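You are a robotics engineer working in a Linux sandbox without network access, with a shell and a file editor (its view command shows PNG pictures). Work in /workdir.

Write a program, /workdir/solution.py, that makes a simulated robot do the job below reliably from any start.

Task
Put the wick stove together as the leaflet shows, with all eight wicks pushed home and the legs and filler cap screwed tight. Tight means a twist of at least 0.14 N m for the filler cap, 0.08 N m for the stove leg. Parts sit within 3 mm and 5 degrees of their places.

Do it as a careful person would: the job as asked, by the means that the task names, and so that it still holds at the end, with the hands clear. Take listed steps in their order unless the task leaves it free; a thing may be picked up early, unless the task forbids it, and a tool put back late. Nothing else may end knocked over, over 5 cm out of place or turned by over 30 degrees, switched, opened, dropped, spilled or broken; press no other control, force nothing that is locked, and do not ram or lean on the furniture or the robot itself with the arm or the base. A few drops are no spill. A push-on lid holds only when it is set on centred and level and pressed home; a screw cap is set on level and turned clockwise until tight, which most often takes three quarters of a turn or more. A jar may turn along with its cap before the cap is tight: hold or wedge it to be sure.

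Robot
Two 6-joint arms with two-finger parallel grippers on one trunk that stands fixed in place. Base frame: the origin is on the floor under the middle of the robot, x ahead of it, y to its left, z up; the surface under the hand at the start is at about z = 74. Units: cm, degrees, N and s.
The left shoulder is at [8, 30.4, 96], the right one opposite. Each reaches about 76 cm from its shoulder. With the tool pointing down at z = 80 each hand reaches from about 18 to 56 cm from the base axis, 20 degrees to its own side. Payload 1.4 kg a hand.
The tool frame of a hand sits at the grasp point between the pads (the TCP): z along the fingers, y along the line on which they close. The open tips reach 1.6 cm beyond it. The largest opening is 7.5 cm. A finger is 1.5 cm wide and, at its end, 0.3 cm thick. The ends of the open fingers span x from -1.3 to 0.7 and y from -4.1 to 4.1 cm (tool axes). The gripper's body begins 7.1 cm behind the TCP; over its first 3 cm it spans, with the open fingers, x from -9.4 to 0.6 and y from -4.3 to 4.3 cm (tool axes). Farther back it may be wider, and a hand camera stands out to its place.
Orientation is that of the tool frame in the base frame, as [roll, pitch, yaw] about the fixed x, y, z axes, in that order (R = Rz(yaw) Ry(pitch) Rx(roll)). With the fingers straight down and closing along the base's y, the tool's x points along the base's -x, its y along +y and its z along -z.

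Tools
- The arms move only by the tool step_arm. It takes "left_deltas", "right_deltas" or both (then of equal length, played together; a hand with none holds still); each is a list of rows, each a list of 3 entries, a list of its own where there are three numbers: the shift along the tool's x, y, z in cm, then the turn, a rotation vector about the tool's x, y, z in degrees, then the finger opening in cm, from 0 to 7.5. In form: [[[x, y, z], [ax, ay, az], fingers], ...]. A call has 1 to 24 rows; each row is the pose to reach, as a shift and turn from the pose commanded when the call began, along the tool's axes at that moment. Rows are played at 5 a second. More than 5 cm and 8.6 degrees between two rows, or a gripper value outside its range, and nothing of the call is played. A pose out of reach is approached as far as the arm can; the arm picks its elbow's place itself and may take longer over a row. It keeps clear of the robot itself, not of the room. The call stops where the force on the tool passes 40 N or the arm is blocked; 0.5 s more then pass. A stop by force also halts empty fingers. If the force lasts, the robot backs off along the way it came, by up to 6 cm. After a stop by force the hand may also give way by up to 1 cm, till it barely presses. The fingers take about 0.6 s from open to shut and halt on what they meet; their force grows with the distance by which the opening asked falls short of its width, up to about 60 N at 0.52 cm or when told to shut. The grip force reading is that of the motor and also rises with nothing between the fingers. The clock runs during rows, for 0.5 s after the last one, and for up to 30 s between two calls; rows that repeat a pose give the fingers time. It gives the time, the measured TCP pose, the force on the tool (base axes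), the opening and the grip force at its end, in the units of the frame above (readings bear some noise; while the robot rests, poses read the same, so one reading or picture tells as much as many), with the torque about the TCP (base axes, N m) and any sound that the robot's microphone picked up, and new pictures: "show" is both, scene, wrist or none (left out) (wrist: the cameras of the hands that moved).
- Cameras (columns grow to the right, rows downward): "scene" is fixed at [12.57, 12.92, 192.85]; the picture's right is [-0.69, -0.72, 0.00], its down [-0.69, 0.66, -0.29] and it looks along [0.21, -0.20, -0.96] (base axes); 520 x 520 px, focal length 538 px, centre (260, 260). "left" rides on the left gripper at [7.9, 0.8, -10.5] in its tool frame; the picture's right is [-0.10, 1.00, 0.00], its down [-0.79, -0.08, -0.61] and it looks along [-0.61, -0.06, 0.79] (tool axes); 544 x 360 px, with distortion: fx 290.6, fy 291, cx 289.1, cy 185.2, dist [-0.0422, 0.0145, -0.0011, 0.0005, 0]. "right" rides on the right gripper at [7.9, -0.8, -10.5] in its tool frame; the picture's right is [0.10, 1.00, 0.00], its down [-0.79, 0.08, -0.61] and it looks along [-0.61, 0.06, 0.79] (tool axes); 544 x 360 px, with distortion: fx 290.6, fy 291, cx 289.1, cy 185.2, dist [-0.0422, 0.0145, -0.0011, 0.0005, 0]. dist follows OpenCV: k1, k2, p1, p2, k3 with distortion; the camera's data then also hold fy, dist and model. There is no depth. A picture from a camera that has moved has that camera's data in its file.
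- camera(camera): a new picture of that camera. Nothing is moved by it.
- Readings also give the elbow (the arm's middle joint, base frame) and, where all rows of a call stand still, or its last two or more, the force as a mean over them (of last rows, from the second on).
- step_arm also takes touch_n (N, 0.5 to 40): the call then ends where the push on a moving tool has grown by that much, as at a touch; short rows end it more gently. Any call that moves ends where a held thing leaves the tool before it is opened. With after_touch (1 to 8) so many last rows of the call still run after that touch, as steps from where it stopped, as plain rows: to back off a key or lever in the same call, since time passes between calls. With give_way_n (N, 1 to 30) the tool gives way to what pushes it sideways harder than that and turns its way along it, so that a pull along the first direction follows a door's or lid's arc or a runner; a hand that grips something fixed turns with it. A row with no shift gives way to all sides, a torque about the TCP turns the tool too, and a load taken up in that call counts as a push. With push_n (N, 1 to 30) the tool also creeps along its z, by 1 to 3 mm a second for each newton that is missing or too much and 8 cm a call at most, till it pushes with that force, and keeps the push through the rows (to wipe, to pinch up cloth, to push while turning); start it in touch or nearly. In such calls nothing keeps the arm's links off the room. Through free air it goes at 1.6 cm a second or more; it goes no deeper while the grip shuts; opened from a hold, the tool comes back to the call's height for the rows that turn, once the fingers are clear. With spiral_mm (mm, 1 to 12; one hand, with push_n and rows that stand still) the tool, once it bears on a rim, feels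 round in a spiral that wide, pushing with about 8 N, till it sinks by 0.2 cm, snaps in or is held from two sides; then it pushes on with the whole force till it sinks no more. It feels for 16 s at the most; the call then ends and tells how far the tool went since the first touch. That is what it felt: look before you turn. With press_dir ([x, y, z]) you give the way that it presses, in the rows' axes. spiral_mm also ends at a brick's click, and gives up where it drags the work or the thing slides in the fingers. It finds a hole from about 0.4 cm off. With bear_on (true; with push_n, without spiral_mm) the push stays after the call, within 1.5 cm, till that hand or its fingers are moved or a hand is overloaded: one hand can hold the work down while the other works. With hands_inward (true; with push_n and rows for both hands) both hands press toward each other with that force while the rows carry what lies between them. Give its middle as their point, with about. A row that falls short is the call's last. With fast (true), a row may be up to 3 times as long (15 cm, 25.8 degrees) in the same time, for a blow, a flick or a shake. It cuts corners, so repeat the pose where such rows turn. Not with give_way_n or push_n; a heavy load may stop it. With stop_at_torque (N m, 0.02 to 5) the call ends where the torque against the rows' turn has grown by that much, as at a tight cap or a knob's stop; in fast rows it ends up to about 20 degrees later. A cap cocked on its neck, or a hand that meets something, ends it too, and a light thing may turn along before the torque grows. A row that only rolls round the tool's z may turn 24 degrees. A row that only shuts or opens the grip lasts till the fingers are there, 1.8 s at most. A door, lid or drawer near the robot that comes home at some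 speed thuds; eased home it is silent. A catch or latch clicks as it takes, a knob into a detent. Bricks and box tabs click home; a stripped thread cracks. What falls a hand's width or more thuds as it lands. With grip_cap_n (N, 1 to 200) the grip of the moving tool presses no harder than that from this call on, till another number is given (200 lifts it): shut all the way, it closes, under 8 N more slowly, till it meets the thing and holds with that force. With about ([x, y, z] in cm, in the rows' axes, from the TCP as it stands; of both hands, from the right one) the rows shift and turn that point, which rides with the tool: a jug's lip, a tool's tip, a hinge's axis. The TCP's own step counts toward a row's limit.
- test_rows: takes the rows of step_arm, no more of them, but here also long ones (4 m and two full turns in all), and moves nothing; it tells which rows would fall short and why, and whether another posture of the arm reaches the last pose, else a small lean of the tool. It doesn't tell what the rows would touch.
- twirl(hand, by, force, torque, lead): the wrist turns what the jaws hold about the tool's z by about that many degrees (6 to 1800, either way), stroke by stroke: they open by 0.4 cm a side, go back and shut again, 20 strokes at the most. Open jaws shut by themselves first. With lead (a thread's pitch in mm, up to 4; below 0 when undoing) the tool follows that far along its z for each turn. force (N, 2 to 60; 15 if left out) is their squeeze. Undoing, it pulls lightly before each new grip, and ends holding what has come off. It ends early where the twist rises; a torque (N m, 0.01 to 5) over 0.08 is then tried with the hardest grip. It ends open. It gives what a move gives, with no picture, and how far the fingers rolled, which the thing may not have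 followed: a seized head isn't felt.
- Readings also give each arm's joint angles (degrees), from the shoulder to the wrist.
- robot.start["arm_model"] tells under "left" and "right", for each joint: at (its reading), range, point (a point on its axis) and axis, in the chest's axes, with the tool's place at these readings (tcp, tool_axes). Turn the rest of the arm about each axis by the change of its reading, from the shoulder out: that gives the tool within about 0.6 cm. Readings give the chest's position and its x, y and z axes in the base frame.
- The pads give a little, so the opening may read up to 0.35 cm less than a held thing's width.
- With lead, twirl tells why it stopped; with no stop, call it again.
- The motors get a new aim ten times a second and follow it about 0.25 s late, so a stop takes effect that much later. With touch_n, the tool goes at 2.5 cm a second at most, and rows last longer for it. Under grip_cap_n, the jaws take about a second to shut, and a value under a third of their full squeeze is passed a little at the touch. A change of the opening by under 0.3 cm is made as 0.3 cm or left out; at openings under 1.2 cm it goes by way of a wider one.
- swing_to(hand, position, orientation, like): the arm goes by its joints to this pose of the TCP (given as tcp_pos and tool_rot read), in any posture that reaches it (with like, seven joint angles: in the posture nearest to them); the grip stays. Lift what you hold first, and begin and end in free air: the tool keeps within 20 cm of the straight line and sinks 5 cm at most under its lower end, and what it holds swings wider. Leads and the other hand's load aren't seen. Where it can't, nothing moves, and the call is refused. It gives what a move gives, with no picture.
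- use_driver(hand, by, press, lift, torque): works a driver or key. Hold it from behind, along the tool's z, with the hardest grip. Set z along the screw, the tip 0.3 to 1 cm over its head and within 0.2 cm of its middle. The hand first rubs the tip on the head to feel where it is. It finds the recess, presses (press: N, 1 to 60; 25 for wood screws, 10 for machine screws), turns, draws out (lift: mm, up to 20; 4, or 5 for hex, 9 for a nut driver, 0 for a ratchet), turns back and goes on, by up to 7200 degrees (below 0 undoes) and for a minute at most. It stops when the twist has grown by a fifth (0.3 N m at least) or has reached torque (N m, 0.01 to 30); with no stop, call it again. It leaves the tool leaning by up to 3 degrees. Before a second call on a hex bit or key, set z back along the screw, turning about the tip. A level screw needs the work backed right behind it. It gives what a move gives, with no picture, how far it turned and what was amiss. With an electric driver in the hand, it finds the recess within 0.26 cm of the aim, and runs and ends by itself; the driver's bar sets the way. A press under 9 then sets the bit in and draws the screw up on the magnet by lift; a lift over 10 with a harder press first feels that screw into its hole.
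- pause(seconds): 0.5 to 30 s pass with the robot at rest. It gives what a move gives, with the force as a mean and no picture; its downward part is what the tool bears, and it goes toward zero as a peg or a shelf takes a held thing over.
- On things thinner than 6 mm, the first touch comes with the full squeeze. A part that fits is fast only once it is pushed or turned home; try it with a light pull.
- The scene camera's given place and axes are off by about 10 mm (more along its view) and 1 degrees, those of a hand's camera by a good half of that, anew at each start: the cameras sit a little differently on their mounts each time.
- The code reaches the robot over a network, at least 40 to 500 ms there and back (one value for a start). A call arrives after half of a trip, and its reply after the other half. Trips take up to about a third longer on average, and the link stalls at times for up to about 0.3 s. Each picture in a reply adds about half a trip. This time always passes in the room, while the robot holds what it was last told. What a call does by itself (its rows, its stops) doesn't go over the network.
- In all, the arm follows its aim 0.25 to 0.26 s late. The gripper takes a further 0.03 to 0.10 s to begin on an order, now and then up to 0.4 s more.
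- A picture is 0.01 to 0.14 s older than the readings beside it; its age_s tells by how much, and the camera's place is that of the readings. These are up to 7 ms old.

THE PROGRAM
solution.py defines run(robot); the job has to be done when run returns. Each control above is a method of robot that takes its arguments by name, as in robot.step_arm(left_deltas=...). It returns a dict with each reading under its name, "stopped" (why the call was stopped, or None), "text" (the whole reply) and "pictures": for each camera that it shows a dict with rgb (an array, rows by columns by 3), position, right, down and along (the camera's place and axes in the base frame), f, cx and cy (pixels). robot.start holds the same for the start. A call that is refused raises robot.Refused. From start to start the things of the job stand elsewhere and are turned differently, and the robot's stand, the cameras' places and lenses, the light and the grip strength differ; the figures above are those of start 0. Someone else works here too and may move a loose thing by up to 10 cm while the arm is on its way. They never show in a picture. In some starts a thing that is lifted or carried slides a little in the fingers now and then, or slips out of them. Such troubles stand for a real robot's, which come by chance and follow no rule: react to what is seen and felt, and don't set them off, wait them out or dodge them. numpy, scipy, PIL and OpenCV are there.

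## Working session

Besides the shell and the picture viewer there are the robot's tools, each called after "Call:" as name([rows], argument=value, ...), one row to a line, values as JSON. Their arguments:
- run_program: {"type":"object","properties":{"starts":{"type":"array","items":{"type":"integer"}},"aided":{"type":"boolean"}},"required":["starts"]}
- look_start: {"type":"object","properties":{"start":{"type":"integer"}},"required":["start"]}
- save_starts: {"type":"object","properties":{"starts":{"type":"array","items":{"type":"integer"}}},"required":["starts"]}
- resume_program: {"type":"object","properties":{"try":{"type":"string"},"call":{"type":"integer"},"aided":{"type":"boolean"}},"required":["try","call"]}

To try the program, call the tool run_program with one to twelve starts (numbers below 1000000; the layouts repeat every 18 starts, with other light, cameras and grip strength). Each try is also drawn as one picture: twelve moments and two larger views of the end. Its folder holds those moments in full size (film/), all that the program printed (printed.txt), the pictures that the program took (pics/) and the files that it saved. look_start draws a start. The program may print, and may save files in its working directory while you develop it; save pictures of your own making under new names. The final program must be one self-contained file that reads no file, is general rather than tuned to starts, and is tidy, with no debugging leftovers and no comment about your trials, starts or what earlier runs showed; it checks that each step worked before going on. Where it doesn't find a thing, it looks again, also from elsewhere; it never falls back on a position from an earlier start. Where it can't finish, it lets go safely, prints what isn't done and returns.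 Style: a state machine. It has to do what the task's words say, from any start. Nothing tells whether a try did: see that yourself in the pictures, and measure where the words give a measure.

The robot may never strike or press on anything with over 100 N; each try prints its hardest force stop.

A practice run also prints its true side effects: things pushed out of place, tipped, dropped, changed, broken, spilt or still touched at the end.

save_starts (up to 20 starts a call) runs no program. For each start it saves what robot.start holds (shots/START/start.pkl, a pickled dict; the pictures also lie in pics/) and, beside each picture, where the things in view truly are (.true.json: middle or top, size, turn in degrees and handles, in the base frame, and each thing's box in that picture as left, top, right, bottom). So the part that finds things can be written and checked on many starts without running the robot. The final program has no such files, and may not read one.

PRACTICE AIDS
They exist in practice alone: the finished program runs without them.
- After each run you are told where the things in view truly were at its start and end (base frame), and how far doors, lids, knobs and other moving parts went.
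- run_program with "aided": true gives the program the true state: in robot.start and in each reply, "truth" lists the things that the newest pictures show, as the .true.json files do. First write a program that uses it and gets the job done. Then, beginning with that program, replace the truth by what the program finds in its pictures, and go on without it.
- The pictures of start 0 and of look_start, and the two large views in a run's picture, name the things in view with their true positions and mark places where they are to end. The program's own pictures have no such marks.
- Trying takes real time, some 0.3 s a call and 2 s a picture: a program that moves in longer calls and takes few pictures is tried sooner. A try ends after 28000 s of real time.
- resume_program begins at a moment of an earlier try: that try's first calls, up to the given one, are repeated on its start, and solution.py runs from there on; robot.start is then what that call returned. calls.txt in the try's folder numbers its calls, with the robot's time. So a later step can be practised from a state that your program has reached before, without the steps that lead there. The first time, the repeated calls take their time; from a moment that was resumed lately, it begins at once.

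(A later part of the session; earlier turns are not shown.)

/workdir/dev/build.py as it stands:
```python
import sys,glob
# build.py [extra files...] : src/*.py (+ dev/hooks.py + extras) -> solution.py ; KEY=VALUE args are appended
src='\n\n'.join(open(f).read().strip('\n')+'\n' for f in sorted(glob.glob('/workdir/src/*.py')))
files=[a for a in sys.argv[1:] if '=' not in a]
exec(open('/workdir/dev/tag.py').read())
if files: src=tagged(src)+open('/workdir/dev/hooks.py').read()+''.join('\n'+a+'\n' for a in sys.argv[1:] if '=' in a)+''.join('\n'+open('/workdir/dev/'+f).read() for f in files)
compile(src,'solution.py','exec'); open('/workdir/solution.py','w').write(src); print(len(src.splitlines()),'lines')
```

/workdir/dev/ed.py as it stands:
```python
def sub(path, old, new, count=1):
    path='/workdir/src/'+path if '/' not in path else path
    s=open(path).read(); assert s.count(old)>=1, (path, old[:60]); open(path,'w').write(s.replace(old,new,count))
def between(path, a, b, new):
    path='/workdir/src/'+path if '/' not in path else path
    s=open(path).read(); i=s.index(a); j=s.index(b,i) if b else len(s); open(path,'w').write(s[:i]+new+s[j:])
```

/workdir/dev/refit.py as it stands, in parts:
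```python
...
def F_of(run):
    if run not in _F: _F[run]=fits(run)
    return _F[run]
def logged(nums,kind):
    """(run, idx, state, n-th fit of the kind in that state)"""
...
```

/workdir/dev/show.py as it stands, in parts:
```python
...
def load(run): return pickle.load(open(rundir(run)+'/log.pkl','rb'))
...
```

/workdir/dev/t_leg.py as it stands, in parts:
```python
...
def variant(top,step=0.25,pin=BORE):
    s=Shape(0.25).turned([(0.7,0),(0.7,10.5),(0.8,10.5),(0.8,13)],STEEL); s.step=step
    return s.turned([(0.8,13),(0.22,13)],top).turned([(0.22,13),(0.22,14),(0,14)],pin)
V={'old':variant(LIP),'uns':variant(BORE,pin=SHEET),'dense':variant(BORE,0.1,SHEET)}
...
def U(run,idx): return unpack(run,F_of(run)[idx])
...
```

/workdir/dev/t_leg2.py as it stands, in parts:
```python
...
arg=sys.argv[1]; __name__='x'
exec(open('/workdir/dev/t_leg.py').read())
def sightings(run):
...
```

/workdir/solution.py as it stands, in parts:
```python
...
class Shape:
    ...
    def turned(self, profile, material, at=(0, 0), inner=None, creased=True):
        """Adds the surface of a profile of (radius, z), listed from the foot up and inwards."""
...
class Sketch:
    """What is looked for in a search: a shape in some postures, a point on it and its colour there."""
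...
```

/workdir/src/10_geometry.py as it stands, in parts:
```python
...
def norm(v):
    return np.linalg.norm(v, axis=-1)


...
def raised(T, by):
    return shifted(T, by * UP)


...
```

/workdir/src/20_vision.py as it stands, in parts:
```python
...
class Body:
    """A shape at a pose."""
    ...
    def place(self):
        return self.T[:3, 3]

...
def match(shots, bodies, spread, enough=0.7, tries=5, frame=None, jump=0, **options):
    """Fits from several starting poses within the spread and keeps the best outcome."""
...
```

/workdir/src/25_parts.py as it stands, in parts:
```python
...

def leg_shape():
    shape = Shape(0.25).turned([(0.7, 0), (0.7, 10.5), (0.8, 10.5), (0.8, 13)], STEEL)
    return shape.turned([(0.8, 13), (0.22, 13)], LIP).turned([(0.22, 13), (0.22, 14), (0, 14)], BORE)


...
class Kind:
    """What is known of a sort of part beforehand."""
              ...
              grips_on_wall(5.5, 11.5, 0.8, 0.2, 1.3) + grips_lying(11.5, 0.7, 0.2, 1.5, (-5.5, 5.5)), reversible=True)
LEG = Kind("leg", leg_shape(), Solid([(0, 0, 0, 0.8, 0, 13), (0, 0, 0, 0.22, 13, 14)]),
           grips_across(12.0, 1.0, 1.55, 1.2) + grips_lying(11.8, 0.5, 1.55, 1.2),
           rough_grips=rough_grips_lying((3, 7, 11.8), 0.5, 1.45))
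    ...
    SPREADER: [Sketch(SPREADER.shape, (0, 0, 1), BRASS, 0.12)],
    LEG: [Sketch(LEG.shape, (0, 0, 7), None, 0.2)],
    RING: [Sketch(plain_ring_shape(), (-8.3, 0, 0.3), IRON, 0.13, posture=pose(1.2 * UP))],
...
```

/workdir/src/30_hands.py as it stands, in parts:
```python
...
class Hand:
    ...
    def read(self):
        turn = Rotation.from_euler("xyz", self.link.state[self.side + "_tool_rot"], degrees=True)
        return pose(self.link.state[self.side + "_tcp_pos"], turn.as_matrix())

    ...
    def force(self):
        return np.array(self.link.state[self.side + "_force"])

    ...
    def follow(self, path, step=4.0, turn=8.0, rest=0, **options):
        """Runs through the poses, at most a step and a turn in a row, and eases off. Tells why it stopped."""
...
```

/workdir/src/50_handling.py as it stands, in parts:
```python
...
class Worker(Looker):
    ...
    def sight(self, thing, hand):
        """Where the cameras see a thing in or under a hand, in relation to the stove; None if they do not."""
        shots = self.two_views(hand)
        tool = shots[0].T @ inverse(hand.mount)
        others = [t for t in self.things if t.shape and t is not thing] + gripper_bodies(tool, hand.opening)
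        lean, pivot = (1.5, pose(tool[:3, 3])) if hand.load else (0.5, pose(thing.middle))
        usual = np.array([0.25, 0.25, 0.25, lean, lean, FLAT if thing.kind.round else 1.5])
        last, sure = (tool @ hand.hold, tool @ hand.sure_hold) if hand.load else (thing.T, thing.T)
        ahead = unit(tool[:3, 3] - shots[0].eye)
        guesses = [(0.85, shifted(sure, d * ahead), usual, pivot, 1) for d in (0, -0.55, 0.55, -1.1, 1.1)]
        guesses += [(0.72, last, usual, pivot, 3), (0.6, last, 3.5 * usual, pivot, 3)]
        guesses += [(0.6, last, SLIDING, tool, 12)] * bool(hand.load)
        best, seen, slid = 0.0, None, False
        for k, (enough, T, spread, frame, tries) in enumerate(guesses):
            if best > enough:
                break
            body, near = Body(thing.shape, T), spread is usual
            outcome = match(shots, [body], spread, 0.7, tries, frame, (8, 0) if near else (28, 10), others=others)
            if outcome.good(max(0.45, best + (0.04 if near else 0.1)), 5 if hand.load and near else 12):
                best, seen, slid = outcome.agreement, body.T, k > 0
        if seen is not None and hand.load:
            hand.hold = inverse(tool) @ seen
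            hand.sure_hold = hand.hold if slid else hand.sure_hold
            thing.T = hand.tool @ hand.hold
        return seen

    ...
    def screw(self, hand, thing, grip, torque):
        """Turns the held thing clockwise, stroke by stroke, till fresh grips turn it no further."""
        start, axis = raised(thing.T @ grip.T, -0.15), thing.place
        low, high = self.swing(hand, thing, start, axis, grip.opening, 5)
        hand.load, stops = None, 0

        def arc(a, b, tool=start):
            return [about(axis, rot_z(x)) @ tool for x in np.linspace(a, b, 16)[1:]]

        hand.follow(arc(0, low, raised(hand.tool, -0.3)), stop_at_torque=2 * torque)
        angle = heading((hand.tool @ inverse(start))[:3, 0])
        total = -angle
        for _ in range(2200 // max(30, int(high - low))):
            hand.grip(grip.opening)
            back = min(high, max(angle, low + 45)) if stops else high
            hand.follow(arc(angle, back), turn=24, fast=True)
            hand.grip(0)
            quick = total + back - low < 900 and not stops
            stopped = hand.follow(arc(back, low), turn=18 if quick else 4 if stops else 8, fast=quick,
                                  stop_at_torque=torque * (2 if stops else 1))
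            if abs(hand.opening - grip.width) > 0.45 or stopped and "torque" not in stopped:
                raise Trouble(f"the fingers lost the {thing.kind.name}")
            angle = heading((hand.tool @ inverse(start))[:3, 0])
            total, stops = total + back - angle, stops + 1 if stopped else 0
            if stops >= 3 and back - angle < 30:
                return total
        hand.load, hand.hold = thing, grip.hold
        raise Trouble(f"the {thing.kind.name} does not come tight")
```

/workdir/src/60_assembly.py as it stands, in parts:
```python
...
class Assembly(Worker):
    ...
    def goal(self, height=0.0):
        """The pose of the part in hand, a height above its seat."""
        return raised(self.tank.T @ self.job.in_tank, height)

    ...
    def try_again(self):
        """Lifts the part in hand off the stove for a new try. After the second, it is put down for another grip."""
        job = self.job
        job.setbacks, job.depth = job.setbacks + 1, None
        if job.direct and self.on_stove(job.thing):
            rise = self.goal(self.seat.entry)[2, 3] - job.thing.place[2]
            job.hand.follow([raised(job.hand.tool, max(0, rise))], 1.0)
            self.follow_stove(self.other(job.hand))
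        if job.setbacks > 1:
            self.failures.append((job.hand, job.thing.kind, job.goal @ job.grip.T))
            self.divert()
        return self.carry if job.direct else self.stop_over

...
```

```bash
cd /workdir; for d in runs/03[345]_start* runs/030_start*; do echo -n "${d#runs/}: "; awk '/^-- fasten/{s=1; printf " %s:", substr($3,1,1); next} /^--/{s=0} s&&/stop_a/{if($0~/fast=/){ if($0~/STOP/) printf "%s", ($0~/stop_a=0.(3|5) /?"S":"s"); else printf "%s", ($0~/stop_a=0.(3|5) /?"_":".")} else if($0~/STOP/) printf "0"}' $d/log.txt; echo; done | sed 's/_start/_/'; ls /tmp/leg2_*
```

```text
033_38:  f:.......sSS l:........sSS l:.......sSS l:.......sSS
033_39:  f:.......sSS l:............sSS l:.......sSS l:.......sSS
033_43:  f:.......sSS l:.........sSS l:.......sSS l:.......sSS
033_44:  f:.......sSS l:.......sSS l:.......sSS l:.......sSS
033_48:  f:.......sSS
033_49:  f:.......sSS l:........sSS l:.......sSS l:.......sSS
033_53:  f:.......sSS l:...........sSS l:.......sSS l:.......sSS
033_83:  f:........sSS l:...........sSS l:........sSS l:.......sSS
034_54:  f:.......sSS l:.........sSS l:.......sSS l:.......sSS
034_55:  f:.......sSS l:.........sSS l:.......sSS l:.......sSS
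034_56:  f:.......sSS l:........sSS l:.......sSS l:.......sSS
034_57:  f:.......sSS l:............sSS l:.......sSS l:.......sSS
034_58:  f:..........................sSS l:.......sSS l:.......sSS l:.......sSS
034_59:  f:........sSS l:.......sSS l:.......sSS l:.......sSS
034_66:  f:.......sSS l:.............sSS l:..........sSS l:.......sSS
034_67:  f:.......sSS l:........sSS l:.......sSS l:........sSS
035_101:  f:.........sSS l:...........sSS l:........sSS l:.......sSS
035_60:  f:.......sSS l:........sSS l:.......sSS l:.......sSS
035_63:  f:.......sSS l:..............sSS l:..........sSS l:.......sSS
035_64:  f:.................sSS l:........sSS l:.......sSS l:.......sSS
035_68:  f:.......sSS l:........sSS l:.......sSS l:.......sSS
035_70:  f:.......sSS l:.......sSS l:.
035_71:  f:.......sSS l:..........sSS l:.......sSS l:.......sSS
035_87:  f:.......sSS l:........sSS l:.......sS_s__sS_s
030_27:  f:.......sSS l:...............sSS l:........sSS l:.......sSS
030_28:  f:..........................sSS l:........sSS l:.......sSS l:........sSS
030_29:  f:.........s_sSS
030_30:  f:.......sSS l:.............sSS l:........sSS l:.......sSS
030_31:  f:.......sSS l:........sSS l:.......sSS l:.......sSS
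030_33: 
030_34:  f:........sSS l:.......sSS l:.......sSS l:.......sSS
030_35:  f:.......sSS l:..........sSS l:.......sSS l:.......sSS
/tmp/leg2_0.pkl
```

```bash
cd /workdir; cat > /tmp/e.py <<'EOF'
exec(open('/workdir/dev/ed.py').read())
sub('50_handling.py','''        """Turns the held thing clockwise, stroke by stroke, till fresh grips turn it no further."""
''','''        """Turns the held thing clockwise, stroke by stroke, till fresh grips turn it no further.

        A stroke that ends at the torque is followed by a firmer one, in which the fingers may slide.
        """
''')
sub('50_handling.py','hand.load, stops = None, 0','hand.load, stops, firm = None, 0, False')
sub('50_handling.py','for _ in range(2200 // max(30, int(high - low))):','for _ in range(2000 // max(30, int(high - low)) + 4):')
sub('50_handling.py','torque * (2 if stops else 1))','torque * (2 if firm else 1))')
sub('50_handling.py','''            total, stops = total + back - angle, stops + 1 if stopped else 0
            if stops >= 3 and back - angle < 30:''','''            total, stops, firm = total + back - angle, stops + 1 if stopped else stops * firm, bool(stopped)
            if stopped and stops >= 3 and back - angle < 30:''')
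sub('60_assembly.py','''            rise = self.goal(self.seat.entry)[2, 3] - job.thing.place[2]
            job.hand.follow([raised(job.hand.tool, max(0, rise))], 1.0)
''','''            here, rise = job.hand.tool, self.goal(self.seat.entry)[2, 3] - job.thing.place[2]
            job.hand.follow([raised(here, max(1.5, rise))], 1.0)
            if self.seat.set_on and job.hand.force[2] < -10:  # the part is fast on the stove
                job.hand.follow([here], 0.5)
                return self.release
''')
EOF
python3 /tmp/e.py; for i in $(seq 50); do [ -f /tmp/leg2_1.pkl ] && break; sleep 10; done; cat > /tmp/l3.py <<'EOF'
import pickle,numpy as np
R=sum([pickle.load(open(f'/tmp/leg2_{i}.pkl','rb')) for i in (0,1)],[])
print(len(R))
def pick(L,n,hyst=.04,enough=.85):
    best,e=0,np.nan
    for a,z,*_ in L[:n]:
        if best>enough: break
        if a>=max(.45,best+hyst): best,e=a,z
    return e
def pick_score(L,n,w):
    L=L[:n]; s=L[:,0]+w*L[:,2]; s[0]+=.02; return L[s.argmax(),1]
def rep(name,E):
    E=np.array(E); m=np.nanmedian(E); D=np.abs(E-m)
    print(f"{name:28s} med {m:.2f} sd {np.nanstd(E):.2f} >.3: {(D>.3).sum()} >.45: {(D>.45).sum()} high>.35: {(E>.35).sum()} nan {np.isnan(E).sum()}", [f"{r['run']}:{r['idx']}/{e:.1f}" for r,e,d in zip(R,E,D) if d>.45][:6])
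rep('guess',[r['e0'] for r in R])
for key in (('old',8),('uns',8),('uns',14),('dense',8),('dense',14)):
    for n in (5,7):
        if n>len(R[0][key]): continue
        rep(f"{key} n{n}",[pick(r[key],n) for r in R])
        rep(f"{key} n{n} score",[pick_score(r[key],n,.03) for r in R])
EOF
python3 /tmp/l3.py
```

```text
227
guess                        med -0.05 sd 0.20 >.3: 34 >.45: 5 high>.35: 5 nan 0 ['33_53:714/-0.6', '34_54:416/-0.7', '35_101:459/0.4', '34_67:417/0.5', '34_67:424/0.8']
('old', 8) n5                med -0.09 sd 0.25 >.3: 39 >.45: 11 high>.35: 10 nan 0 ['33_53:748/-0.6', '35_101:451/0.4', '35_101:459/0.5', '34_67:386/0.5', '34_67:393/0.7', '34_67:417/0.8']
('old', 8) n5 score          med -0.12 sd 0.29 >.3: 49 >.45: 17 high>.35: 11 nan 0 ['35_101:451/0.4', '35_101:459/0.5', '35_68:426/0.6', '35_68:435/-0.6', '33_49:469/-0.6', '33_49:476/-0.7']
('uns', 8) n5                med -0.06 sd 0.21 >.3: 32 >.45: 4 high>.35: 4 nan 0 ['33_53:748/-0.5', '35_101:459/0.5', '35_70:414/0.8', '35_70:421/0.9']
('uns', 8) n5 score          med -0.06 sd 0.19 >.3: 29 >.45: 2 high>.35: 2 nan 0 ['33_53:748/-0.5', '35_101:459/0.5']
('uns', 8) n7                med -0.06 sd 0.21 >.3: 32 >.45: 4 high>.35: 4 nan 0 ['33_53:748/-0.5', '35_101:459/0.5', '35_70:414/0.8', '35_70:421/0.9']
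('uns', 8) n7 score          med -0.06 sd 0.19 >.3: 29 >.45: 2 high>.35: 2 nan 0 ['33_53:748/-0.5', '35_101:459/0.5']
('uns', 14) n5               med -0.06 sd 0.19 >.3: 30 >.45: 2 high>.35: 2 nan 0 ['33_53:748/-0.5', '35_101:459/0.5']
('uns', 14) n5 score         med -0.05 sd 0.19 >.3: 28 >.45: 2 high>.35: 2 nan 0 ['33_53:748/-0.5', '35_101:459/0.5']
('dense', 8) n5              med -0.05 sd 0.21 >.3: 33 >.45: 5 high>.35: 5 nan 0 ['33_53:714/-0.5', '33_53:748/-0.5', '35_101:459/0.5', '35_70:414/0.9', '35_70:421/0.9']
('dense', 8) n5 score        med -0.06 sd 0.20 >.3: 35 >.45: 4 high>.35: 3 nan 0 ['33_53:714/-0.5', '33_53:748/-0.5', '35_101:459/0.5', '35_70:396/-0.6']
('dense', 8) n7              med -0.06 sd 0.21 >.3: 33 >.45: 4 high>.35: 4 nan 0 ['33_53:714/-0.5', '33_53:748/-0.5', '35_101:459/0.5', '35_70:421/0.9']
('dense', 8) n7 score        med -0.06 sd 0.20 >.3: 34 >.45: 3 high>.35: 3 nan 0 ['33_53:714/-0.5', '33_53:748/-0.5', '35_101:459/0.5']
('dense', 14) n5             med -0.04 sd 0.21 >.3: 31 >.45: 5 high>.35: 5 nan 0 ['33_53:714/-0.5', '33_53:748/-0.5', '35_101:459/0.5', '35_70:407/0.7', '35_70:421/0.9']
('dense', 14) n5 score       med -0.04 sd 0.20 >.3: 30 >.45: 3 high>.35: 3 nan 0 ['33_53:714/-0.5', '33_53:748/-0.5', '35_101:459/0.5']
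```

```bash
cd /workdir; cat > /tmp/l4.py <<'EOF'
__name__='x'
exec(open('/workdir/dev/t_leg.py').read())
new=variant(BORE,pin=STEEL); A={}
for run,idx,state,n in logged([34,35],'leg'):
    if state in('pick_up','start') and n<(1 if state=='pick_up' else 4):
        F=F_of(run)[idx]; shots,b0,b1,oth=U(run,idx); r=[]
        for shape in (V['old'],new):
            b=Body(shape,b0[0].T); o=match(shots,[b],F['spread'],*F['a'],**{**F['k'],'others':oth}); r+=[o.agreement,*(b.T-b0[0].T)[:3,3]]
        A.setdefault(state,[]).append(r)
        if norm(np.subtract(r[1:4],r[5:8]))>.3: print(run,idx,state,np.round(r,2))
for k,v in A.items(): v=np.array(v); print(k,len(v),v[:,[0,4]].mean(0).round(2),v[:,[0,4]].min(0).round(2),v[:,[3,7]].std(0).round(2))
EOF
python3 /tmp/l4.py; grep -n "guises" src/*.py; grep -n -A22 "def look_at" src/40_looking.py
```

```text
34_67 413 pick_up [ 0.52 -0.23  0.58  0.13  0.8  -0.5   0.46 -0.07]
35_68 385 pick_up [ 0.51 -0.24 -0.05  0.08  0.66 -0.03  0.15 -0.08]
35_70 371 pick_up [ 0.56  0.1   0.61  0.16  0.77 -0.14  0.47 -0.13]
35_70 402 pick_up [ 0.68  0.3   0.69  0.08  0.8  -0.07  0.5  -0.15]
35_70 868 pick_up [ 0.1  -0.49  0.35 -0.08  0.12  1.34 -0.16  0.05]
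pick_up 48 [0.64 0.76] [0.1  0.12] [0.08 0.07]
src/25_parts.py:149:    def __init__(self, name, shape, solid, grips=(), turns=15, rough_grips=(), reversible=False, guises=()):
src/25_parts.py:152:        Rough grips only serve to get it out of a corner. In other light it may look like one of its guises.
src/25_parts.py:156:        self.round, self.guises = turns <= 15, [shape, *guises]
src/25_parts.py:274:            + grips_lying(2.72, 0.25, 4.4), 180, rough_rest_grips(), guises=[rest_shape(CAST)])
src/25_parts.py:293:    REST: [Sketch(REST.guises[1], (0, 0, 3.03), LIT, 0.21, range(0, 180, 15)),
src/25_parts.py:294:           Sketch(REST.guises[1], (0, 0.43, 1.5), LIT, 0.23, range(0, 360, 20), REST.lying)]}
src/40_looking.py:249:        for (T, spread, handicap), shape in itertools.product(stances, thing.kind.guises):
src/40_looking.py:337:            return (edges + 2 * iron_overlap(shot, Body(REST.guises[1], guess.T), others)) / 3
317:    def look_at(self, thing, hand):
318-        """Sets a thing to where a hand's camera sees it. Tells whether it does."""
319-        shot, doubt, jump = hand.shot(), (0.6, 0.15, 4), 22
320-        if self.in_rack(thing):
321-            group = [self.rack, *filter(self.in_rack, self.things)]
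322-            bodies = [Body(t.shape, raised(t.T, BOARD - self.rack.place[2])) for t in group]
323-            if match([shot], bodies, (0.6, 0.6, 0.35, FLAT, FLAT, 0.6), 0.7, 3, pose(thing.middle), jump,
324-                     others=self.scenery(hand, group)).good():
325-                doubt, jump = (0.15, 0.05, 4), 6
326-                for member, body in zip(group, bodies):
327-                    member.T = body.T
328-        if thing.kind is REST:
329-            return self.make_out(thing, shot, self.scenery(hand, [thing])) > 0.62
330-        shot = shot if tilt(thing.T) < 45 else shot.without_cloth()
331-        return self.pin_down(thing, [shot], doubt, self.scenery(hand, [thing]), jump) > 0.42
332-
333-    def make_out(self, thing, shot, others):
334-        """Fits a pan rest to a close shot; it may stand or lie otherwise than thought. Tells how well it agrees."""
335-        def merit(guess, jump):
336-            edges = self.pin_down(guess, [shot], (0.6, 0.15, 6), others, jump)
337-            return (edges + 2 * iron_overlap(shot, Body(REST.guises[1], guess.T), others)) / 3
338-
339-        best, before = merit(thing, 22) + 0.03, thing.T
```

```bash
cd /workdir; cat > /tmp/e.py <<'EOF'
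exec(open('/workdir/dev/ed.py').read())
sub('25_parts.py','def leg_shape():','def leg_shape(top):')
sub('25_parts.py','(0.22, 13)], LIP).turned([(0.22, 13), (0.22, 14), (0, 14)], BORE)','(0.22, 13)], top).turned([(0.22, 13), (0.22, 14), (0, 14)], STEEL)')
sub('25_parts.py','LEG = Kind("leg", leg_shape(),','LEG = Kind("leg", leg_shape(BORE),')
sub('25_parts.py','LEG: [Sketch(LEG.shape, (0, 0, 7), None, 0.2)],','LEG: [Sketch(leg_shape(LIP), (0, 0, 7), None, 0.2)],')
sub('50_handling.py','''            outcome = match(shots, [body], spread, 0.7, tries, frame, (8, 0) if near else (28, 10), others=others)
''','''            jumps = (14 if thing.kind is LEG else 8, 0) if near else (28, 10)
            outcome = match(shots, [body], spread, 0.7, tries, frame, jumps, others=others)
''')
EOF
python3 /tmp/e.py; python3 dev/build.py x4.py; python3 -c "import ast;ast.parse(open('solution.py').read())"; df -h /workdir | tail -1; du -sh runs; python3 -c "
print([(n,n%18) for n in (88,105,106,72,73,74,75,76,77,78,79,80)])"
```

```text
2737 lines
/dev/vda        252G  4.1G   78G   5% /
2.6G	runs
[(88, 16), (105, 15), (106, 16), (72, 0), (73, 1), (74, 2), (75, 3), (76, 4), (77, 5), (78, 6), (79, 7), (80, 8)]
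```

Call:
run_program(starts=[87,70,72,73,76,77,88,105], aided=true)

```text
start 87: the program ran to its end; ended at 1773 s after 910 calls; force stops 0; side effects: none; picture: runs/036_start87/film.png
truly, at the start (base frame, cm): stove tank middle [44.7, 17.7, 79.0], turned -91.0 degrees; cotton wick middle [35.5, 1.3, 80.2], turned -90.0 degrees; cotton wick middle [35.5, -2.2, 80.2], turned -90.0 degrees; cotton wick middle [35.5, -5.7, 80.2], turned -90.0 degrees; cotton wick middle [35.5, -9.2, 80.2], turned -90.0 degrees; cotton wick middle [35.5, -12.7, 80.2], turned -90.0 degrees; cotton wick middle [35.5, -16.2, 80.2], turned -90.0 degrees; cotton wick middle [35.5, -19.7, 80.2], turned -90.0 degrees; cotton wick middle [35.5, -23.2, 80.2], turned -90.0 degrees; narrow pierced sleeve middle [47.5, -0.1, 78.5], turned -131.0 degrees; flame spreader middle [44.5, -9.0, 76.3], turned -90.0 degrees; wide pierced sleeve middle [60.4, -8.0, 79.9], turned 67.0 degrees; burner casing middle [57.6, -22.9, 81.2], turned 104.0 degrees; top ring middle [53.6, 45.9, 77.0], turned -86.0 degrees; pan rest middle [31.0, -27.4, 75.5], turned -141.0 degrees; pan rest middle [30.9, -7.9, 75.5], turned 59.0 degrees
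truly, at the end (base frame, cm): stove tank middle [44.5, 17.9, 79.0], turned -94.0 degrees; cotton wick middle [47.7, 19.0, 81.2], turned -64.0 degrees; cotton wick middle [46.0, 20.9, 81.2], turned -50.0 degrees; cotton wick middle [41.3, 16.9, 81.2], turned -49.0 degrees; cotton wick middle [43.0, 14.9, 81.2], turned -48.0 degrees; narrow pierced sleeve middle [44.5, 17.9, 84.9], turned -107.0 degrees; flame spreader middle [44.6, 18.0, 89.0], turned -65.0 degrees; wide pierced sleeve middle [44.5, 18.0, 85.3], turned 54.0 degrees; burner casing middle [44.5, 17.9, 85.7], turned 149.0 degrees; top ring middle [44.5, 17.9, 93.1], turned -94.0 degrees; pan rest middle [48.1, 10.3, 94.1], turned -65.0 degrees; pan rest middle [49.2, 24.8, 94.1], turned 54.0 degrees; pan rest middle [36.1, 18.5, 94.1], turned -4.0 degrees; filler cap middle [36.6, 18.5, 80.4], turned 41.0 degrees; stove leg middle [40.7, 25.6, 86.5], turned 71.0 degrees; stove leg middle [53.1, 17.3, 86.5], turned 11.0 degrees
The stove is put together.

start 70: the program ran to its end; ended at 1421 s after 528 calls; force stops 0; side effects: none; picture: runs/036_start70/film.png
truly, at the start (base frame, cm): stove tank middle [38.0, 10.9, 79.0], turned -90.0 degrees; cotton wick middle [25.5, -8.7, 80.2], turned -90.0 degrees; cotton wick middle [25.5, -12.2, 80.2], turned -90.0 degrees; cotton wick middle [25.5, -15.7, 80.2], turned -90.0 degrees; cotton wick middle [25.5, -19.2, 80.2], turned -90.0 degrees; cotton wick middle [25.5, -22.7, 80.2], turned -90.0 degrees; cotton wick middle [25.5, -26.2, 80.2], turned -90.0 degrees; cotton wick middle [25.5, -29.7, 80.2], turned -90.0 degrees; cotton wick middle [25.5, -33.2, 80.2], turned -90.0 degrees; narrow pierced sleeve middle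 [34.5, -10.0, 78.5], turned -90.0 degrees; flame spreader middle [34.5, -19.0, 76.3], turned -90.0 degrees; wide pierced sleeve middle [44.3, -8.3, 79.9], turned 10.0 degrees; burner casing middle [47.9, -24.0, 81.2], turned -119.0 degrees; top ring middle [44.5, 35.5, 77.0], turned -90.0 degrees; pan rest middle [30.7, -39.3, 75.5], turned -126.0 degrees; pan rest middle [39.6, -38.4, 75.5], turned -61.0 degrees
truly, at the end (base frame, cm): stove tank middle [37.8, 11.0, 79.0], turned -91.0 degrees; narrow pierced sleeve middle [36.5, -3.0, 76.6], turned 0.0 degrees; flame spreader middle [34.5, -19.0, 76.3], turned -90.0 degrees; wide pierced sleeve middle [44.3, -8.3, 79.9], turned 10.0 degrees; burner casing middle [47.9, -24.0, 81.2], turned -119.0 degrees; top ring middle [44.5, 35.5, 77.0], turned -90.0 degrees; pan rest middle [30.7, -39.3, 75.5], turned -126.0 degrees; pan rest middle [39.6, -38.4, 75.5], turned -61.0 degrees; pan rest middle [25.2, -3.3, 75.5], turned -136.0 degrees; filler cap middle [29.9, 11.1, 80.4], turned -95.0 degrees; stove leg middle [27.0, 45.5, 81.9], turned 90.0 degrees; stove leg middle [27.0, 39.7, 81.9], turned 90.0 degrees; stove leg middle [27.0, 33.9, 81.9], turned 87.0 degrees; napkin middle [35.6, -52.9, 75.5], its own corners [[38.2, -50.4, 74.0], [42.6, -56.4, 75.9], [36.8, -66.0, 74.1], [24.5, -43.9, 74.1]], 38% lying open; ring board middle [39.5, 35.5, 75.2], turned -90.0 degrees; red tray middle [37.5, -77.0, 76.0], turned -90.0 degrees
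carry: the narrow sleeve slipped out of the fingers
fetch: no hand can bring the narrow sleeve to its place
fetch: no hand can bring the narrow sleeve to its place
fetch: no hand can bring the narrow sleeve to its place
fetch: no hand can bring the narrow sleeve to its place
fetch: no hand can bring the narrow sleeve to its place
fetch: no hand can bring the narrow sleeve to its place
fetch: no hand can bring the narrow sleeve to its place
fetch: no hand can bring the narrow sleeve to its place
fetch: no hand can bring the narrow sleeve to its place
fetch: no hand can bring the narrow sleeve to its place
Not fitted: narrow sleeve, flame spreader, wide sleeve, casing, leg, leg, leg, top ring, pan rest, pan rest, pan rest

start 72: the program ran to its end; ended at 2847 s after 1314 calls; force stops 0; side effects: none; picture: runs/036_start72/film.png
truly, at the start (base frame, cm): stove tank middle [42.3, 2.2, 79.0], turned -92.0 degrees; cotton wick middle [25.5, -13.7, 80.2], turned -90.0 degrees; cotton wick middle [25.5, -17.2, 80.2], turned -90.0 degrees; cotton wick middle [25.5, -20.7, 80.2], turned -90.0 degrees; cotton wick middle [25.5, -24.2, 80.2], turned -90.0 degrees; cotton wick middle [25.5, -27.7, 80.2], turned -90.0 degrees; cotton wick middle [25.5, -31.2, 80.2], turned -90.0 degrees; cotton wick middle [25.5, -34.7, 80.2], turned -90.0 degrees; cotton wick middle [25.5, -38.2, 80.2], turned -90.0 degrees; narrow pierced sleeve middle [23.5, -0.7, 77.5], turned 111.0 degrees; flame spreader middle [34.5, -24.0, 76.3], turned -90.0 degrees; wide pierced sleeve middle [46.6, -20.2, 79.9], turned -171.0 degrees; burner casing middle [53.5, -41.6, 80.9], turned -56.0 degrees; top ring middle [43.0, 27.7, 77.0], turned -93.0 degrees; pan rest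 middle [21.0, -20.2, 75.5], turned -42.0 degrees; pan rest middle [21.3, -38.6, 75.5], turned -71.0 degrees
truly, at the end (base frame, cm): stove tank middle [42.2, 2.4, 79.0], turned -92.0 degrees; narrow pierced sleeve middle [42.2, 2.3, 84.9], turned 81.0 degrees; flame spreader middle [42.1, 2.3, 89.0], turned -61.0 degrees; wide pierced sleeve middle [42.2, 2.4, 85.3], turned -144.0 degrees; burner casing middle [42.2, 2.3, 85.7], turned -7.0 degrees; top ring middle [42.2, 2.4, 93.1], turned 28.0 degrees; pan rest middle [46.1, -5.1, 94.1], turned -63.0 degrees; pan rest middle [46.8, 9.5, 94.1], turned -123.0 degrees; pan rest middle [38.7, -66.7, 74.5], turned 61.0 degrees; filler cap middle [34.3, 2.6, 80.4], turned -25.0 degrees; stove leg middle [50.8, 2.1, 86.5], turned 60.0 degrees; stove leg middle [38.2, 9.9, 86.5], turned 1.0 degrees; napkin middle [36.7, -59.8, 75.2], its own corners [[40.0, -55.7, 74.0], [43.5, -63.6, 75.3], [36.4, -71.0, 74.1], [26.4, -49.7, 74.1]], 36% lying open; ring board middle [37.7, 27.5, 75.2], turned -90.0 degrees; wick board middle [39.5, -26.0, 76.2], turned -90.0 degrees; red tray middle [37.5, -82.0, 76.0], turned -90.0 degrees
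carry: the pan rest slipped out of the fingers
recover: no pan rest is to be found
fetch: no hand can bring the pan rest to its place
pick_up: the pan rest is not where it was
fetch: no hand can bring the pan rest to its place
fetch: no hand can bring the pan rest to its place
fetch: no hand can bring the pan rest to its place
fetch: no hand can bring the pan rest to its place
fetch: no hand can bring the pan rest to its place
fetch: no hand can bring the pan rest to its place
fetch: no hand can bring the pan rest to its place
Not fitted: pan rest

start 73: the program ran to its end; ended at 1646 s after 965 calls; force stops 0; side effects: none; picture: runs/036_start73/film.png
truly, at the start (base frame, cm): stove tank middle [47.5, 8.9, 79.0], turned -85.0 degrees; cotton wick middle [35.5, -8.7, 80.2], turned -90.0 degrees; cotton wick middle [35.5, -12.2, 80.2], turned -90.0 degrees; cotton wick middle [35.5, -15.7, 80.2], turned -90.0 degrees; cotton wick middle [35.5, -19.2, 80.2], turned -90.0 degrees; cotton wick middle [35.5, -22.7, 80.2], turned -90.0 degrees; cotton wick middle [35.5, -26.2, 80.2], turned -90.0 degrees; cotton wick middle [35.5, -29.7, 80.2], turned -90.0 degrees; cotton wick middle [35.5, -33.2, 80.2], turned -90.0 degrees; narrow pierced sleeve middle [44.5, -10.0, 78.5], turned -90.0 degrees; flame spreader middle [44.5, -19.0, 76.3], turned -90.0 degrees; wide pierced sleeve middle [55.4, -11.3, 79.9], turned 148.0 degrees; burner casing middle [62.9, -35.1, 80.9], turned -133.0 degrees; top ring middle [54.5, 35.5, 77.0], turned -90.0 degrees; pan rest middle [62.4, -0.6, 75.5], turned 69.0 degrees; pan rest middle [61.7, -21.4, 76.5], turned 19.0 degrees
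truly, at the end (base frame, cm): stove tank middle [47.4, 8.9, 79.0], turned -85.0 degrees; cotton wick middle [46.4, 5.7, 81.2], turned -54.0 degrees; narrow pierced sleeve middle [47.4, 9.0, 84.9], turned -87.0 degrees; flame spreader middle [47.5, 9.0, 89.0], turned -71.0 degrees; wide pierced sleeve middle [47.4, 9.0, 85.3], turned 156.0 degrees; burner casing middle [47.4, 8.9, 85.7], turned -75.0 degrees; top ring middle [47.4, 8.9, 93.1], turned -85.0 degrees; pan rest middle [39.0, 8.2, 94.1], turned 4.0 degrees; pan rest middle [52.1, 2.0, 94.1], turned -55.0 degrees; pan rest middle [51.0, 16.6, 94.1], turned 64.0 degrees; filler cap middle [39.5, 8.2, 80.4], turned 136.0 degrees; stove leg middle [43.7, 1.1, 86.5], turned 21.0 degrees; stove leg middle [42.4, 16.0, 86.5], turned 66.0 degrees; napkin middle [45.6, -52.9, 75.5], its own corners [[48.2, -50.4, 74.0], [52.6, -56.4, 75.9], [46.8, -66.0, 74.1], [34.5, -43.9, 74.1]], 38% lying open; ring board middle [49.5, 35.5, 75.2], turned -90.0 degrees; red tray middle [47.5, -77.0, 76.0], turned -90.0 degrees
start: the left camera does not show its fingers
start: the left camera does not show its fingers
start: the left camera does not show its fingers
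The stove is put together.

start 76: the program ran to its end; ended at 2057 s after 1004 calls; force stops 0; side effects: none; picture: runs/036_start76/film.png
truly, at the start (base frame, cm): stove tank middle [41.6, 13.4, 79.0], turned -86.0 degrees; cotton wick middle [25.5, -3.7, 80.2], turned -90.0 degrees; cotton wick middle [25.5, -7.2, 80.2], turned -90.0 degrees; cotton wick middle [25.5, -10.7, 80.2], turned -90.0 degrees; cotton wick middle [25.5, -14.2, 80.2], turned -90.0 degrees; cotton wick middle [25.5, -17.7, 80.2], turned -90.0 degrees; cotton wick middle [25.5, -21.2, 80.2], turned -90.0 degrees; cotton wick middle [25.5, -24.7, 80.2], turned -90.0 degrees; cotton wick middle [25.5, -28.2, 80.2], turned -90.0 degrees; narrow pierced sleeve middle [31.7, -3.6, 78.5], turned -117.0 degrees; flame spreader middle [34.5, -14.0, 76.3], turned -90.0 degrees; wide pierced sleeve middle [51.3, -11.0, 79.9], turned 87.0 degrees; burner casing middle [57.0, -28.3, 80.9], turned 122.0 degrees; top ring middle [42.7, 41.8, 77.0], turned -92.0 degrees; pan rest middle [35.9, -33.8, 75.5], turned -12.0 degrees; pan rest middle [37.2, -4.0, 76.5], turned -86.0 degrees
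truly, at the end (base frame, cm): stove tank middle [41.6, 13.4, 79.0], turned -84.0 degrees; cotton wick middle [44.5, 14.9, 81.2], turned -70.0 degrees; cotton wick middle [38.6, 11.8, 81.2], turned 6.0 degrees; narrow pierced sleeve middle [41.6, 13.4, 84.9], turned -114.0 degrees; flame spreader middle [41.6, 13.4, 89.0], turned -56.0 degrees; wide pierced sleeve middle [41.6, 13.3, 85.3], turned 88.0 degrees; burner casing middle [41.6, 13.4, 85.7], turned 178.0 degrees; top ring middle [41.6, 13.4, 93.1], turned 155.0 degrees; pan rest middle [46.4, 6.6, 94.1], turned -54.0 degrees; pan rest middle [33.2, 12.6, 94.1], turned 5.0 degrees; pan rest middle [45.1, 21.0, 94.1], turned -115.0 degrees; filler cap middle [33.7, 12.6, 80.4], turned 148.0 degrees; stove leg middle [38.0, 5.5, 86.5], turned 6.0 degrees; stove leg middle [50.1, 14.2, 86.5], turned 7.0 degrees; stove leg middle [36.6, 20.3, 86.5], turned 50.0 degrees; napkin middle [35.7, -47.9, 75.5], its own corners [[38.2, -45.4, 74.0], [42.6, -51.4, 75.9], [36.9, -61.0, 74.1], [24.5, -38.9, 74.1]], 38% lying open
The stove is put together.

start 77: the program ran to its end; ended at 2005 s after 1102 calls; force stops 1, the hardest at 40 N; side effects: none; picture: runs/036_start77/film.png
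truly, at the start (base frame, cm): stove tank middle [40.9, 19.4, 79.0], turned -87.0 degrees; cotton wick middle [30.5, 1.3, 80.2], turned -90.0 degrees; cotton wick middle [30.5, -2.2, 80.2], turned -90.0 degrees; cotton wick middle [30.5, -5.7, 80.2], turned -90.0 degrees; cotton wick middle [30.5, -9.2, 80.2], turned -90.0 degrees; cotton wick middle [30.5, -12.7, 80.2], turned -90.0 degrees; cotton wick middle [30.5, -16.2, 80.2], turned -90.0 degrees; cotton wick middle [30.5, -19.7, 80.2], turned -90.0 degrees; cotton wick middle [30.5, -23.2, 80.2], turned -90.0 degrees; narrow pierced sleeve middle [37.1, 3.4, 78.5], turned -72.0 degrees; flame spreader middle [39.5, -9.0, 76.3], turned -90.0 degrees; wide pierced sleeve middle [50.7, -6.8, 79.9], turned -8.0 degrees; burner casing middle [57.5, -23.1, 81.1], turned 178.0 degrees; top ring middle [49.5, 45.5, 77.0], turned -90.0 degrees; pan rest middle [26.1, -7.7, 75.5], turned -30.0 degrees; pan rest middle [60.4, -10.5, 76.5], turned -29.0 degrees
truly, at the end (base frame, cm): stove tank middle [40.8, 19.4, 79.0], turned -87.0 degrees; cotton wick middle [37.8, 18.0, 81.2], turned -72.0 degrees; narrow pierced sleeve middle [40.7, 19.4, 84.9], turned -41.0 degrees; flame spreader middle [40.7, 19.4, 89.0], turned -58.0 degrees; wide pierced sleeve middle [40.8, 19.4, 85.3], turned 11.0 degrees; burner casing middle [40.9, 19.4, 85.7], turned -123.0 degrees; top ring middle [40.8, 19.3, 93.1], turned -87.0 degrees; pan rest middle [45.3, 12.3, 94.1], turned -57.0 degrees; pan rest middle [32.4, 18.9, 94.1], turned -177.0 degrees; pan rest middle [44.7, 26.8, 94.1], turned 62.0 degrees; filler cap middle [32.9, 19.0, 80.4], turned 167.0 degrees; stove leg middle [36.9, 11.8, 86.5], turned 18.0 degrees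; stove leg middle [36.2, 26.7, 86.5], turned 62.0 degrees; stove leg middle [49.4, 19.8, 86.5], turned 18.0 degrees; napkin middle [40.6, -42.9, 75.5], its own corners [[43.2, -40.4, 74.0], [47.6, -46.4, 75.9], [41.8, -56.0, 74.1], [29.5, -33.9, 74.1]], 38% lying open; ring board middle [44.5, 45.5, 75.2], turned -90.0 degrees
carry: the casing slipped out of the fingers
pick_up: the leg slipped out of the fingers
pick_up: the left arm was held up
carry: the pan rest slipped out of the fingers
stop_over: the pan rest slipped out of the fingers
The stove is put together.

start 88: the program ran to its end; ended at 1434 s after 875 calls; force stops 0; side effects: none; picture: runs/036_start88/film.png
truly, at the start (base frame, cm): stove tank middle [38.0, 10.9, 79.0], turned -90.0 degrees; cotton wick middle [25.5, -8.7, 80.2], turned -90.0 degrees; cotton wick middle [25.5, -12.2, 80.2], turned -90.0 degrees; cotton wick middle [25.5, -15.7, 80.2], turned -90.0 degrees; cotton wick middle [25.5, -19.2, 80.2], turned -90.0 degrees; cotton wick middle [25.5, -22.7, 80.2], turned -90.0 degrees; cotton wick middle [25.5, -26.2, 80.2], turned -90.0 degrees; cotton wick middle [25.5, -29.7, 80.2], turned -90.0 degrees; cotton wick middle [25.5, -33.2, 80.2], turned -90.0 degrees; narrow pierced sleeve middle [34.5, -10.0, 78.5], turned -90.0 degrees; flame spreader middle [34.5, -19.0, 76.3], turned -90.0 degrees; wide pierced sleeve middle [44.3, -8.3, 79.9], turned 10.0 degrees; burner casing middle [47.9, -24.0, 81.2], turned -119.0 degrees; top ring middle [44.5, 35.5, 77.0], turned -90.0 degrees; pan rest middle [30.7, -39.3, 75.5], turned -126.0 degrees; pan rest middle [39.6, -38.4, 75.5], turned -61.0 degrees
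truly, at the end (base frame, cm): stove tank middle [37.9, 11.0, 79.0], turned -89.0 degrees; narrow pierced sleeve middle [37.8, 11.0, 84.9], turned -60.0 degrees; flame spreader middle [37.8, 11.0, 89.0], turned -46.0 degrees; wide pierced sleeve middle [37.9, 11.1, 85.3], turned 28.0 degrees; burner casing middle [37.9, 11.1, 85.7], turned -69.0 degrees; top ring middle [37.8, 11.0, 93.1], turned 150.0 degrees; pan rest middle [29.5, 11.0, 94.1], turned 1.0 degrees; pan rest middle [42.1, 3.8, 94.1], turned -60.0 degrees; pan rest middle [42.0, 18.4, 94.1], turned -120.0 degrees; filler cap middle [30.0, 10.9, 80.4], turned -94.0 degrees; stove leg middle [46.5, 11.1, 86.5], turned 11.0 degrees; stove leg middle [33.6, 3.5, 86.5], turned 16.0 degrees; stove leg middle [33.5, 18.4, 86.5], turned 26.0 degrees; napkin middle [35.6, -52.9, 75.5], its own corners [[38.2, -50.4, 74.0], [42.6, -56.4, 75.9], [36.8, -66.0, 74.1], [24.5, -43.9, 74.1]], 38% lying open; ring board middle [39.5, 35.5, 75.2], turned -90.0 degrees; red tray middle [37.5, -77.0, 76.0], turned -90.0 degrees
The stove is put together.

start 105: the program ran to its end; ended at 1454 s after 896 calls; force stops 0; side effects: none; picture: runs/036_start105/film.png
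truly, at the start (base frame, cm): stove tank middle [44.7, 17.7, 79.0], turned -91.0 degrees; cotton wick middle [35.5, 1.3, 80.2], turned -90.0 degrees; cotton wick middle [35.5, -2.2, 80.2], turned -90.0 degrees; cotton wick middle [35.5, -5.7, 80.2], turned -90.0 degrees; cotton wick middle [35.5, -9.2, 80.2], turned -90.0 degrees; cotton wick middle [35.5, -12.7, 80.2], turned -90.0 degrees; cotton wick middle [35.5, -16.2, 80.2], turned -90.0 degrees; cotton wick middle [35.5, -19.7, 80.2], turned -90.0 degrees; cotton wick middle [35.5, -23.2, 80.2], turned -90.0 degrees; narrow pierced sleeve middle [47.5, -0.1, 78.5], turned -131.0 degrees; flame spreader middle [44.5, -9.0, 76.3], turned -90.0 degrees; wide pierced sleeve middle [60.4, -8.0, 79.9], turned 67.0 degrees; burner casing middle [57.6, -22.9, 81.2], turned 104.0 degrees; top ring middle [53.6, 45.9, 77.0], turned -86.0 degrees; pan rest middle [31.0, -27.4, 75.5], turned -141.0 degrees; pan rest middle [30.9, -7.9, 75.5], turned 59.0 degrees
truly, at the end (base frame, cm): stove tank middle [44.3, 18.0, 79.0], turned -95.0 degrees; narrow pierced sleeve middle [44.3, 18.0, 84.9], turned -107.0 degrees; flame spreader middle [44.4, 18.0, 89.0], turned -65.0 degrees; wide pierced sleeve middle [44.4, 17.9, 85.3], turned 97.0 degrees; burner casing middle [44.4, 18.0, 85.7], turned 152.0 degrees; top ring middle [44.3, 18.0, 93.1], turned -95.0 degrees; pan rest middle [35.9, 18.7, 94.1], turned -5.0 degrees; pan rest middle [49.1, 24.9, 94.1], turned 55.0 degrees; pan rest middle [47.9, 10.3, 94.1], turned 114.0 degrees; filler cap middle [36.5, 18.6, 80.4], turned 37.0 degrees; stove leg middle [40.6, 25.7, 86.5], turned 71.0 degrees; stove leg middle [39.5, 10.9, 86.5], turned 27.0 degrees; stove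 leg middle [52.9, 17.3, 86.5], turned 27.0 degrees; napkin middle [45.7, -42.9, 75.5], its own corners [[48.2, -40.4, 74.0], [52.6, -46.4, 75.9], [46.9, -56.0, 74.1], [34.5, -33.9, 74.1]], 38% lying open; red tray middle [47.5, -67.0, 76.0], turned -90.0 degrees; ring board middle [48.6, 45.6, 75.2], turned -86.0 degrees
insert: the stove is not where it was
The stove is put together.
```

```bash
cd /workdir; ONLY=1 dev/sum.sh 036 | cut -c1-420; cat dev/cp.py; ls runs/036_start70/cp runs/036_start72/cp; grep -n -A14 "TROUBLE the narrow" runs/036_start70/log.txt | cut -c1-140 | head -40
```

```text
=== 70
end t 1421 narrow(34,-11) l20 !narrow sleeve slipped out of fingers@735 !no hand can bring narrow sleeve to its place@804 !no hand can bring narrow sleeve to its place@870 !no hand can bring narrow sleeve to its place@935 !no hand can bring narrow sleeve to its place@996 !no hand can bring narrow sleeve to its place@1066 !no hand can bring narrow sleeve to its place@1133 !no hand can bring narrow sleeve to its place@
=== 72
#811 83s pan(23,-38) r0e via  [ 42.64 -17.01 75. ] V V pan(43,-17) l40e p I[0.03 -0.07 0.3 ] T0.14,-0.03,-0.17,0
#853 79s pan(22,-20) r0s10 via  [ 33.64 -17.04 75. ] V pan(34,-17) r30e p I[0.07 -0.04 0.55] T-0.05,-0.08,-0.17,0
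end t 2847 pan(33,-45) r20e !pan rest slipped out of fingers@1513 !no pan rest is to be found@1617 !no hand can bring pan rest to its place@1693 pan(59,25) l20e V !pan rest is not where it was@1925 !no hand can bring pan rest to its place@2035 !no hand can bring pan rest to its place@2115 !no hand can bring pan rest to its place@2173 !no hand can bring pan rest to its place@2381 !no hand can bring pan rest to its pla
=== 73
#104 178s !left camera does not show its fingers@27 !left camera does not show its fingers@75 !left camera does not show its fingers@98
#866 76s pan(34,-40) r10e via  [ 42.8 -13.53 75. ] pan(43,-14) l30e p I[0.08 -0.01 1.54] T9.91,-18.05,-18.77,0
#916 81s pan(61,-24) r30 via  [ 51.8 -13.92 75. ] pan(52,-14) r40e p I[0.06 0.08 0.98] T-0.12,-0.,-0.17,0
#963 102s pan(63,-2) r45s-10 via  [ 42.8 -13.68 75. ] pan(43,-14) l30e p I[0.04 -0.06 1.44] T-0.02,0.03,-0.17,0
end t 1646 real 2484 s
=== 76
#1002 107s pan(21,-20) r5 via  [32.91 -8.29 75. ] V pan(33,-8) l10e p I[0.05 -0.24 0.04] T-0.03,0.08,-0.17,0
end t 2056 real 2955 s
=== 77
#582 133s casing(57,-23) r60 !casing slipped out of fingers@867 casing(61,-41) r60 pp I[0.09 -0.05 0.59] T0.11,0.09,-0.1,0
#812 182s leg(33,49) l10 !leg slipped out of fingers@1259 leg(33,49) l10 p 1115d
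#886 87s pan(26,-18) l40e !left arm was held up@1502 pan(26,-18) l50e p I[0.03 -0.06 0.3 ] T-20.3,-33.58,-18.77,0
#1024 249s pan(26,-8) r20 via  [ 44.52 -10.32 75. ] V pan(45,-10) l30e !pan rest slipped out of fingers@1644 pan(43,-11) r-40eL pppp I[0.03 -0.05 0.7 ] T-0.08,-0.04,-0.17,0
#1100 176s pan(60,-11) r55s20r30 via  [38.52 -2.97 75. ] !pan rest slipped out of fingers@1872 pan(58,-11) r25L via  [39.59 -4.04 75.43] pan(40,-4) l45eL p I[0.12 -0.01 1.42] T-0.,-0.06,-0.17,0
end t 2005 real 3097 s
=== 87
#908 103s pan(38,-29) r10 via  [42.91 -2.82 75. ] pan(43,-3) l10e p I[0.1 -0.1 0.37] T12.53,-7.33,-0.17,0
end t 1772 real 2690 s
=== 88
end t 1434 real 2338 s
=== 105
#830 98s pan(31,-8) l20e pp !stove is not where it was@1320 p I[0.02 -0.11 0.62] T-0.02,0.01,-0.17,0
end t 1454 real 2306 s
# world(run, n): the Assembly at a checkpoint, with a fake link whose readings follow the aims
exec(open('/workdir/dev/refit.py').read())
class FL:
    def __init__(s): s.state={}
def put(hand,T,opening=None):
    st=hand.link.state; st[hand.side+'_tcp_pos']=T[:3,3].tolist(); st[hand.side+'_tool_rot']=Rotation.from_matrix(T[:3,:3]).as_euler('xyz',degrees=True).tolist(); hand.aim=T
    st[hand.side+'_opening']=(hand.held_width if hand.load else hand.asked) if opening is None else opening; st[hand.side+'_force']=[0,0,0]
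def world(run,n):
    link=FL(); SH=shapes()
    class U(pickle.Unpickler):
        def persistent_load(self,p):
            if p[0]=='kind': return [k for k in globals().values() if isinstance(k,Kind) and k.name==p[1]][0]
            if p[0]=='shape': return SH[p[1]]
            return link if p[0]=='link' else globals()[p[1]]
    if n<0: n=sorted(int(f[:-4]) for f in os.listdir(rundir(run)+'/cp'))[-n-1]
    w=U(open(f'{rundir(run)}/cp/{n}.pkl','rb')).load()
    for h in w.hands: put(h,h.aim)
    return w
runs/036_start70/cp:
120.pkl
151.pkl
184.pkl
215.pkl
251.pkl
284.pkl
315.pkl
344.pkl
372.pkl
380.pkl
401.pkl
415.pkl
429.pkl
443.pkl
457.pkl
471.pkl
485.pkl
499.pkl
513.pkl
527.pkl
56.pkl

runs/036_start72/cp:
1056.pkl
1096.pkl
1116.pkl
1132.pkl
1187.pkl
125.pkl
1269.pkl
1291.pkl
1313.pkl
157.pkl
189.pkl
220.pkl
251.pkl
280.pkl
310.pkl
346.pkl
377.pkl
412.pkl
439.pkl
487.pkl
521.pkl
56.pkl
596.pkl
664.pkl
736.pkl
764.pkl
811.pkl
853.pkl
910.pkl
964.pkl
994.pkl
654:!! TROUBLE the narrow sleeve slipped out of the fingers
655--- recover narrow sleeve (array([ -1.06, -14.02,  -8.4 ]), 90)
656-#381 t736 l 1x 0.0cm 0d > 37.17,-1.90,92.94 F 2,-3,1 Mz 0.0 o 0.0  
657-#382 t738 l 1x 0.0cm 0d > 37.18,-1.88,92.98 F -2,2,-1 Mz -0.02 o 6.83  
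658-#383 t739 l 3x 4.0cm 0d > 37.18,-2.04,96.91 F -6,7,-4 Mz -0.06 o 6.83  
659-   fit212 tank [384] a=0.00 n=0 d=0.00,0.00,0.00 r=0.0,0.0,0.0
660-#385 t744 r 16x 45.4cm 98d > 22.38,-7.12,104.76 F 2,-1,1 Mz 0.01 o 7.49  
661-   fit213 tank [386] a=0.90 n=552 d=0.15,0.15,0.17 r=-0.0,0.0,-0.1
662-#387 t750 l 19x 56.4cm 110d > 21.65,51.97,102.61 F -2,-3,-3 Mz -0.01 o 6.83  
663-#388 t752 r 1x 0.0cm 0d > 22.37,-7.05,104.85 F 0,-1,-1 Mz 0.04 o 1.29  
664-#390 t756 r 8x 15.6cm 40d > 32.38,-9.77,93.02 F -4,-4,-1 Mz -0.03 o 1.29  
665-#392 t758 r 5x 11.6cm 25d > 38.24,-1.25,88.16 F 3,4,2 Mz -0.03 o 1.29  
666-#394 t762 r 10x 12.4cm 60d > 28.17,-6.39,92.64 F 3,5,0 Mz -0.01 o 1.29  
667-#396 t766 r 16x 11.6cm 101d > 39.58,-4.58,93.79 F -2,0,-1 Mz 0.01 o 1.29  
668-   EV narrow sleeve 4 0.41@37,-5 0.27@37,-2 0.22@37,-8 0.19@25,-10 0.3s
```

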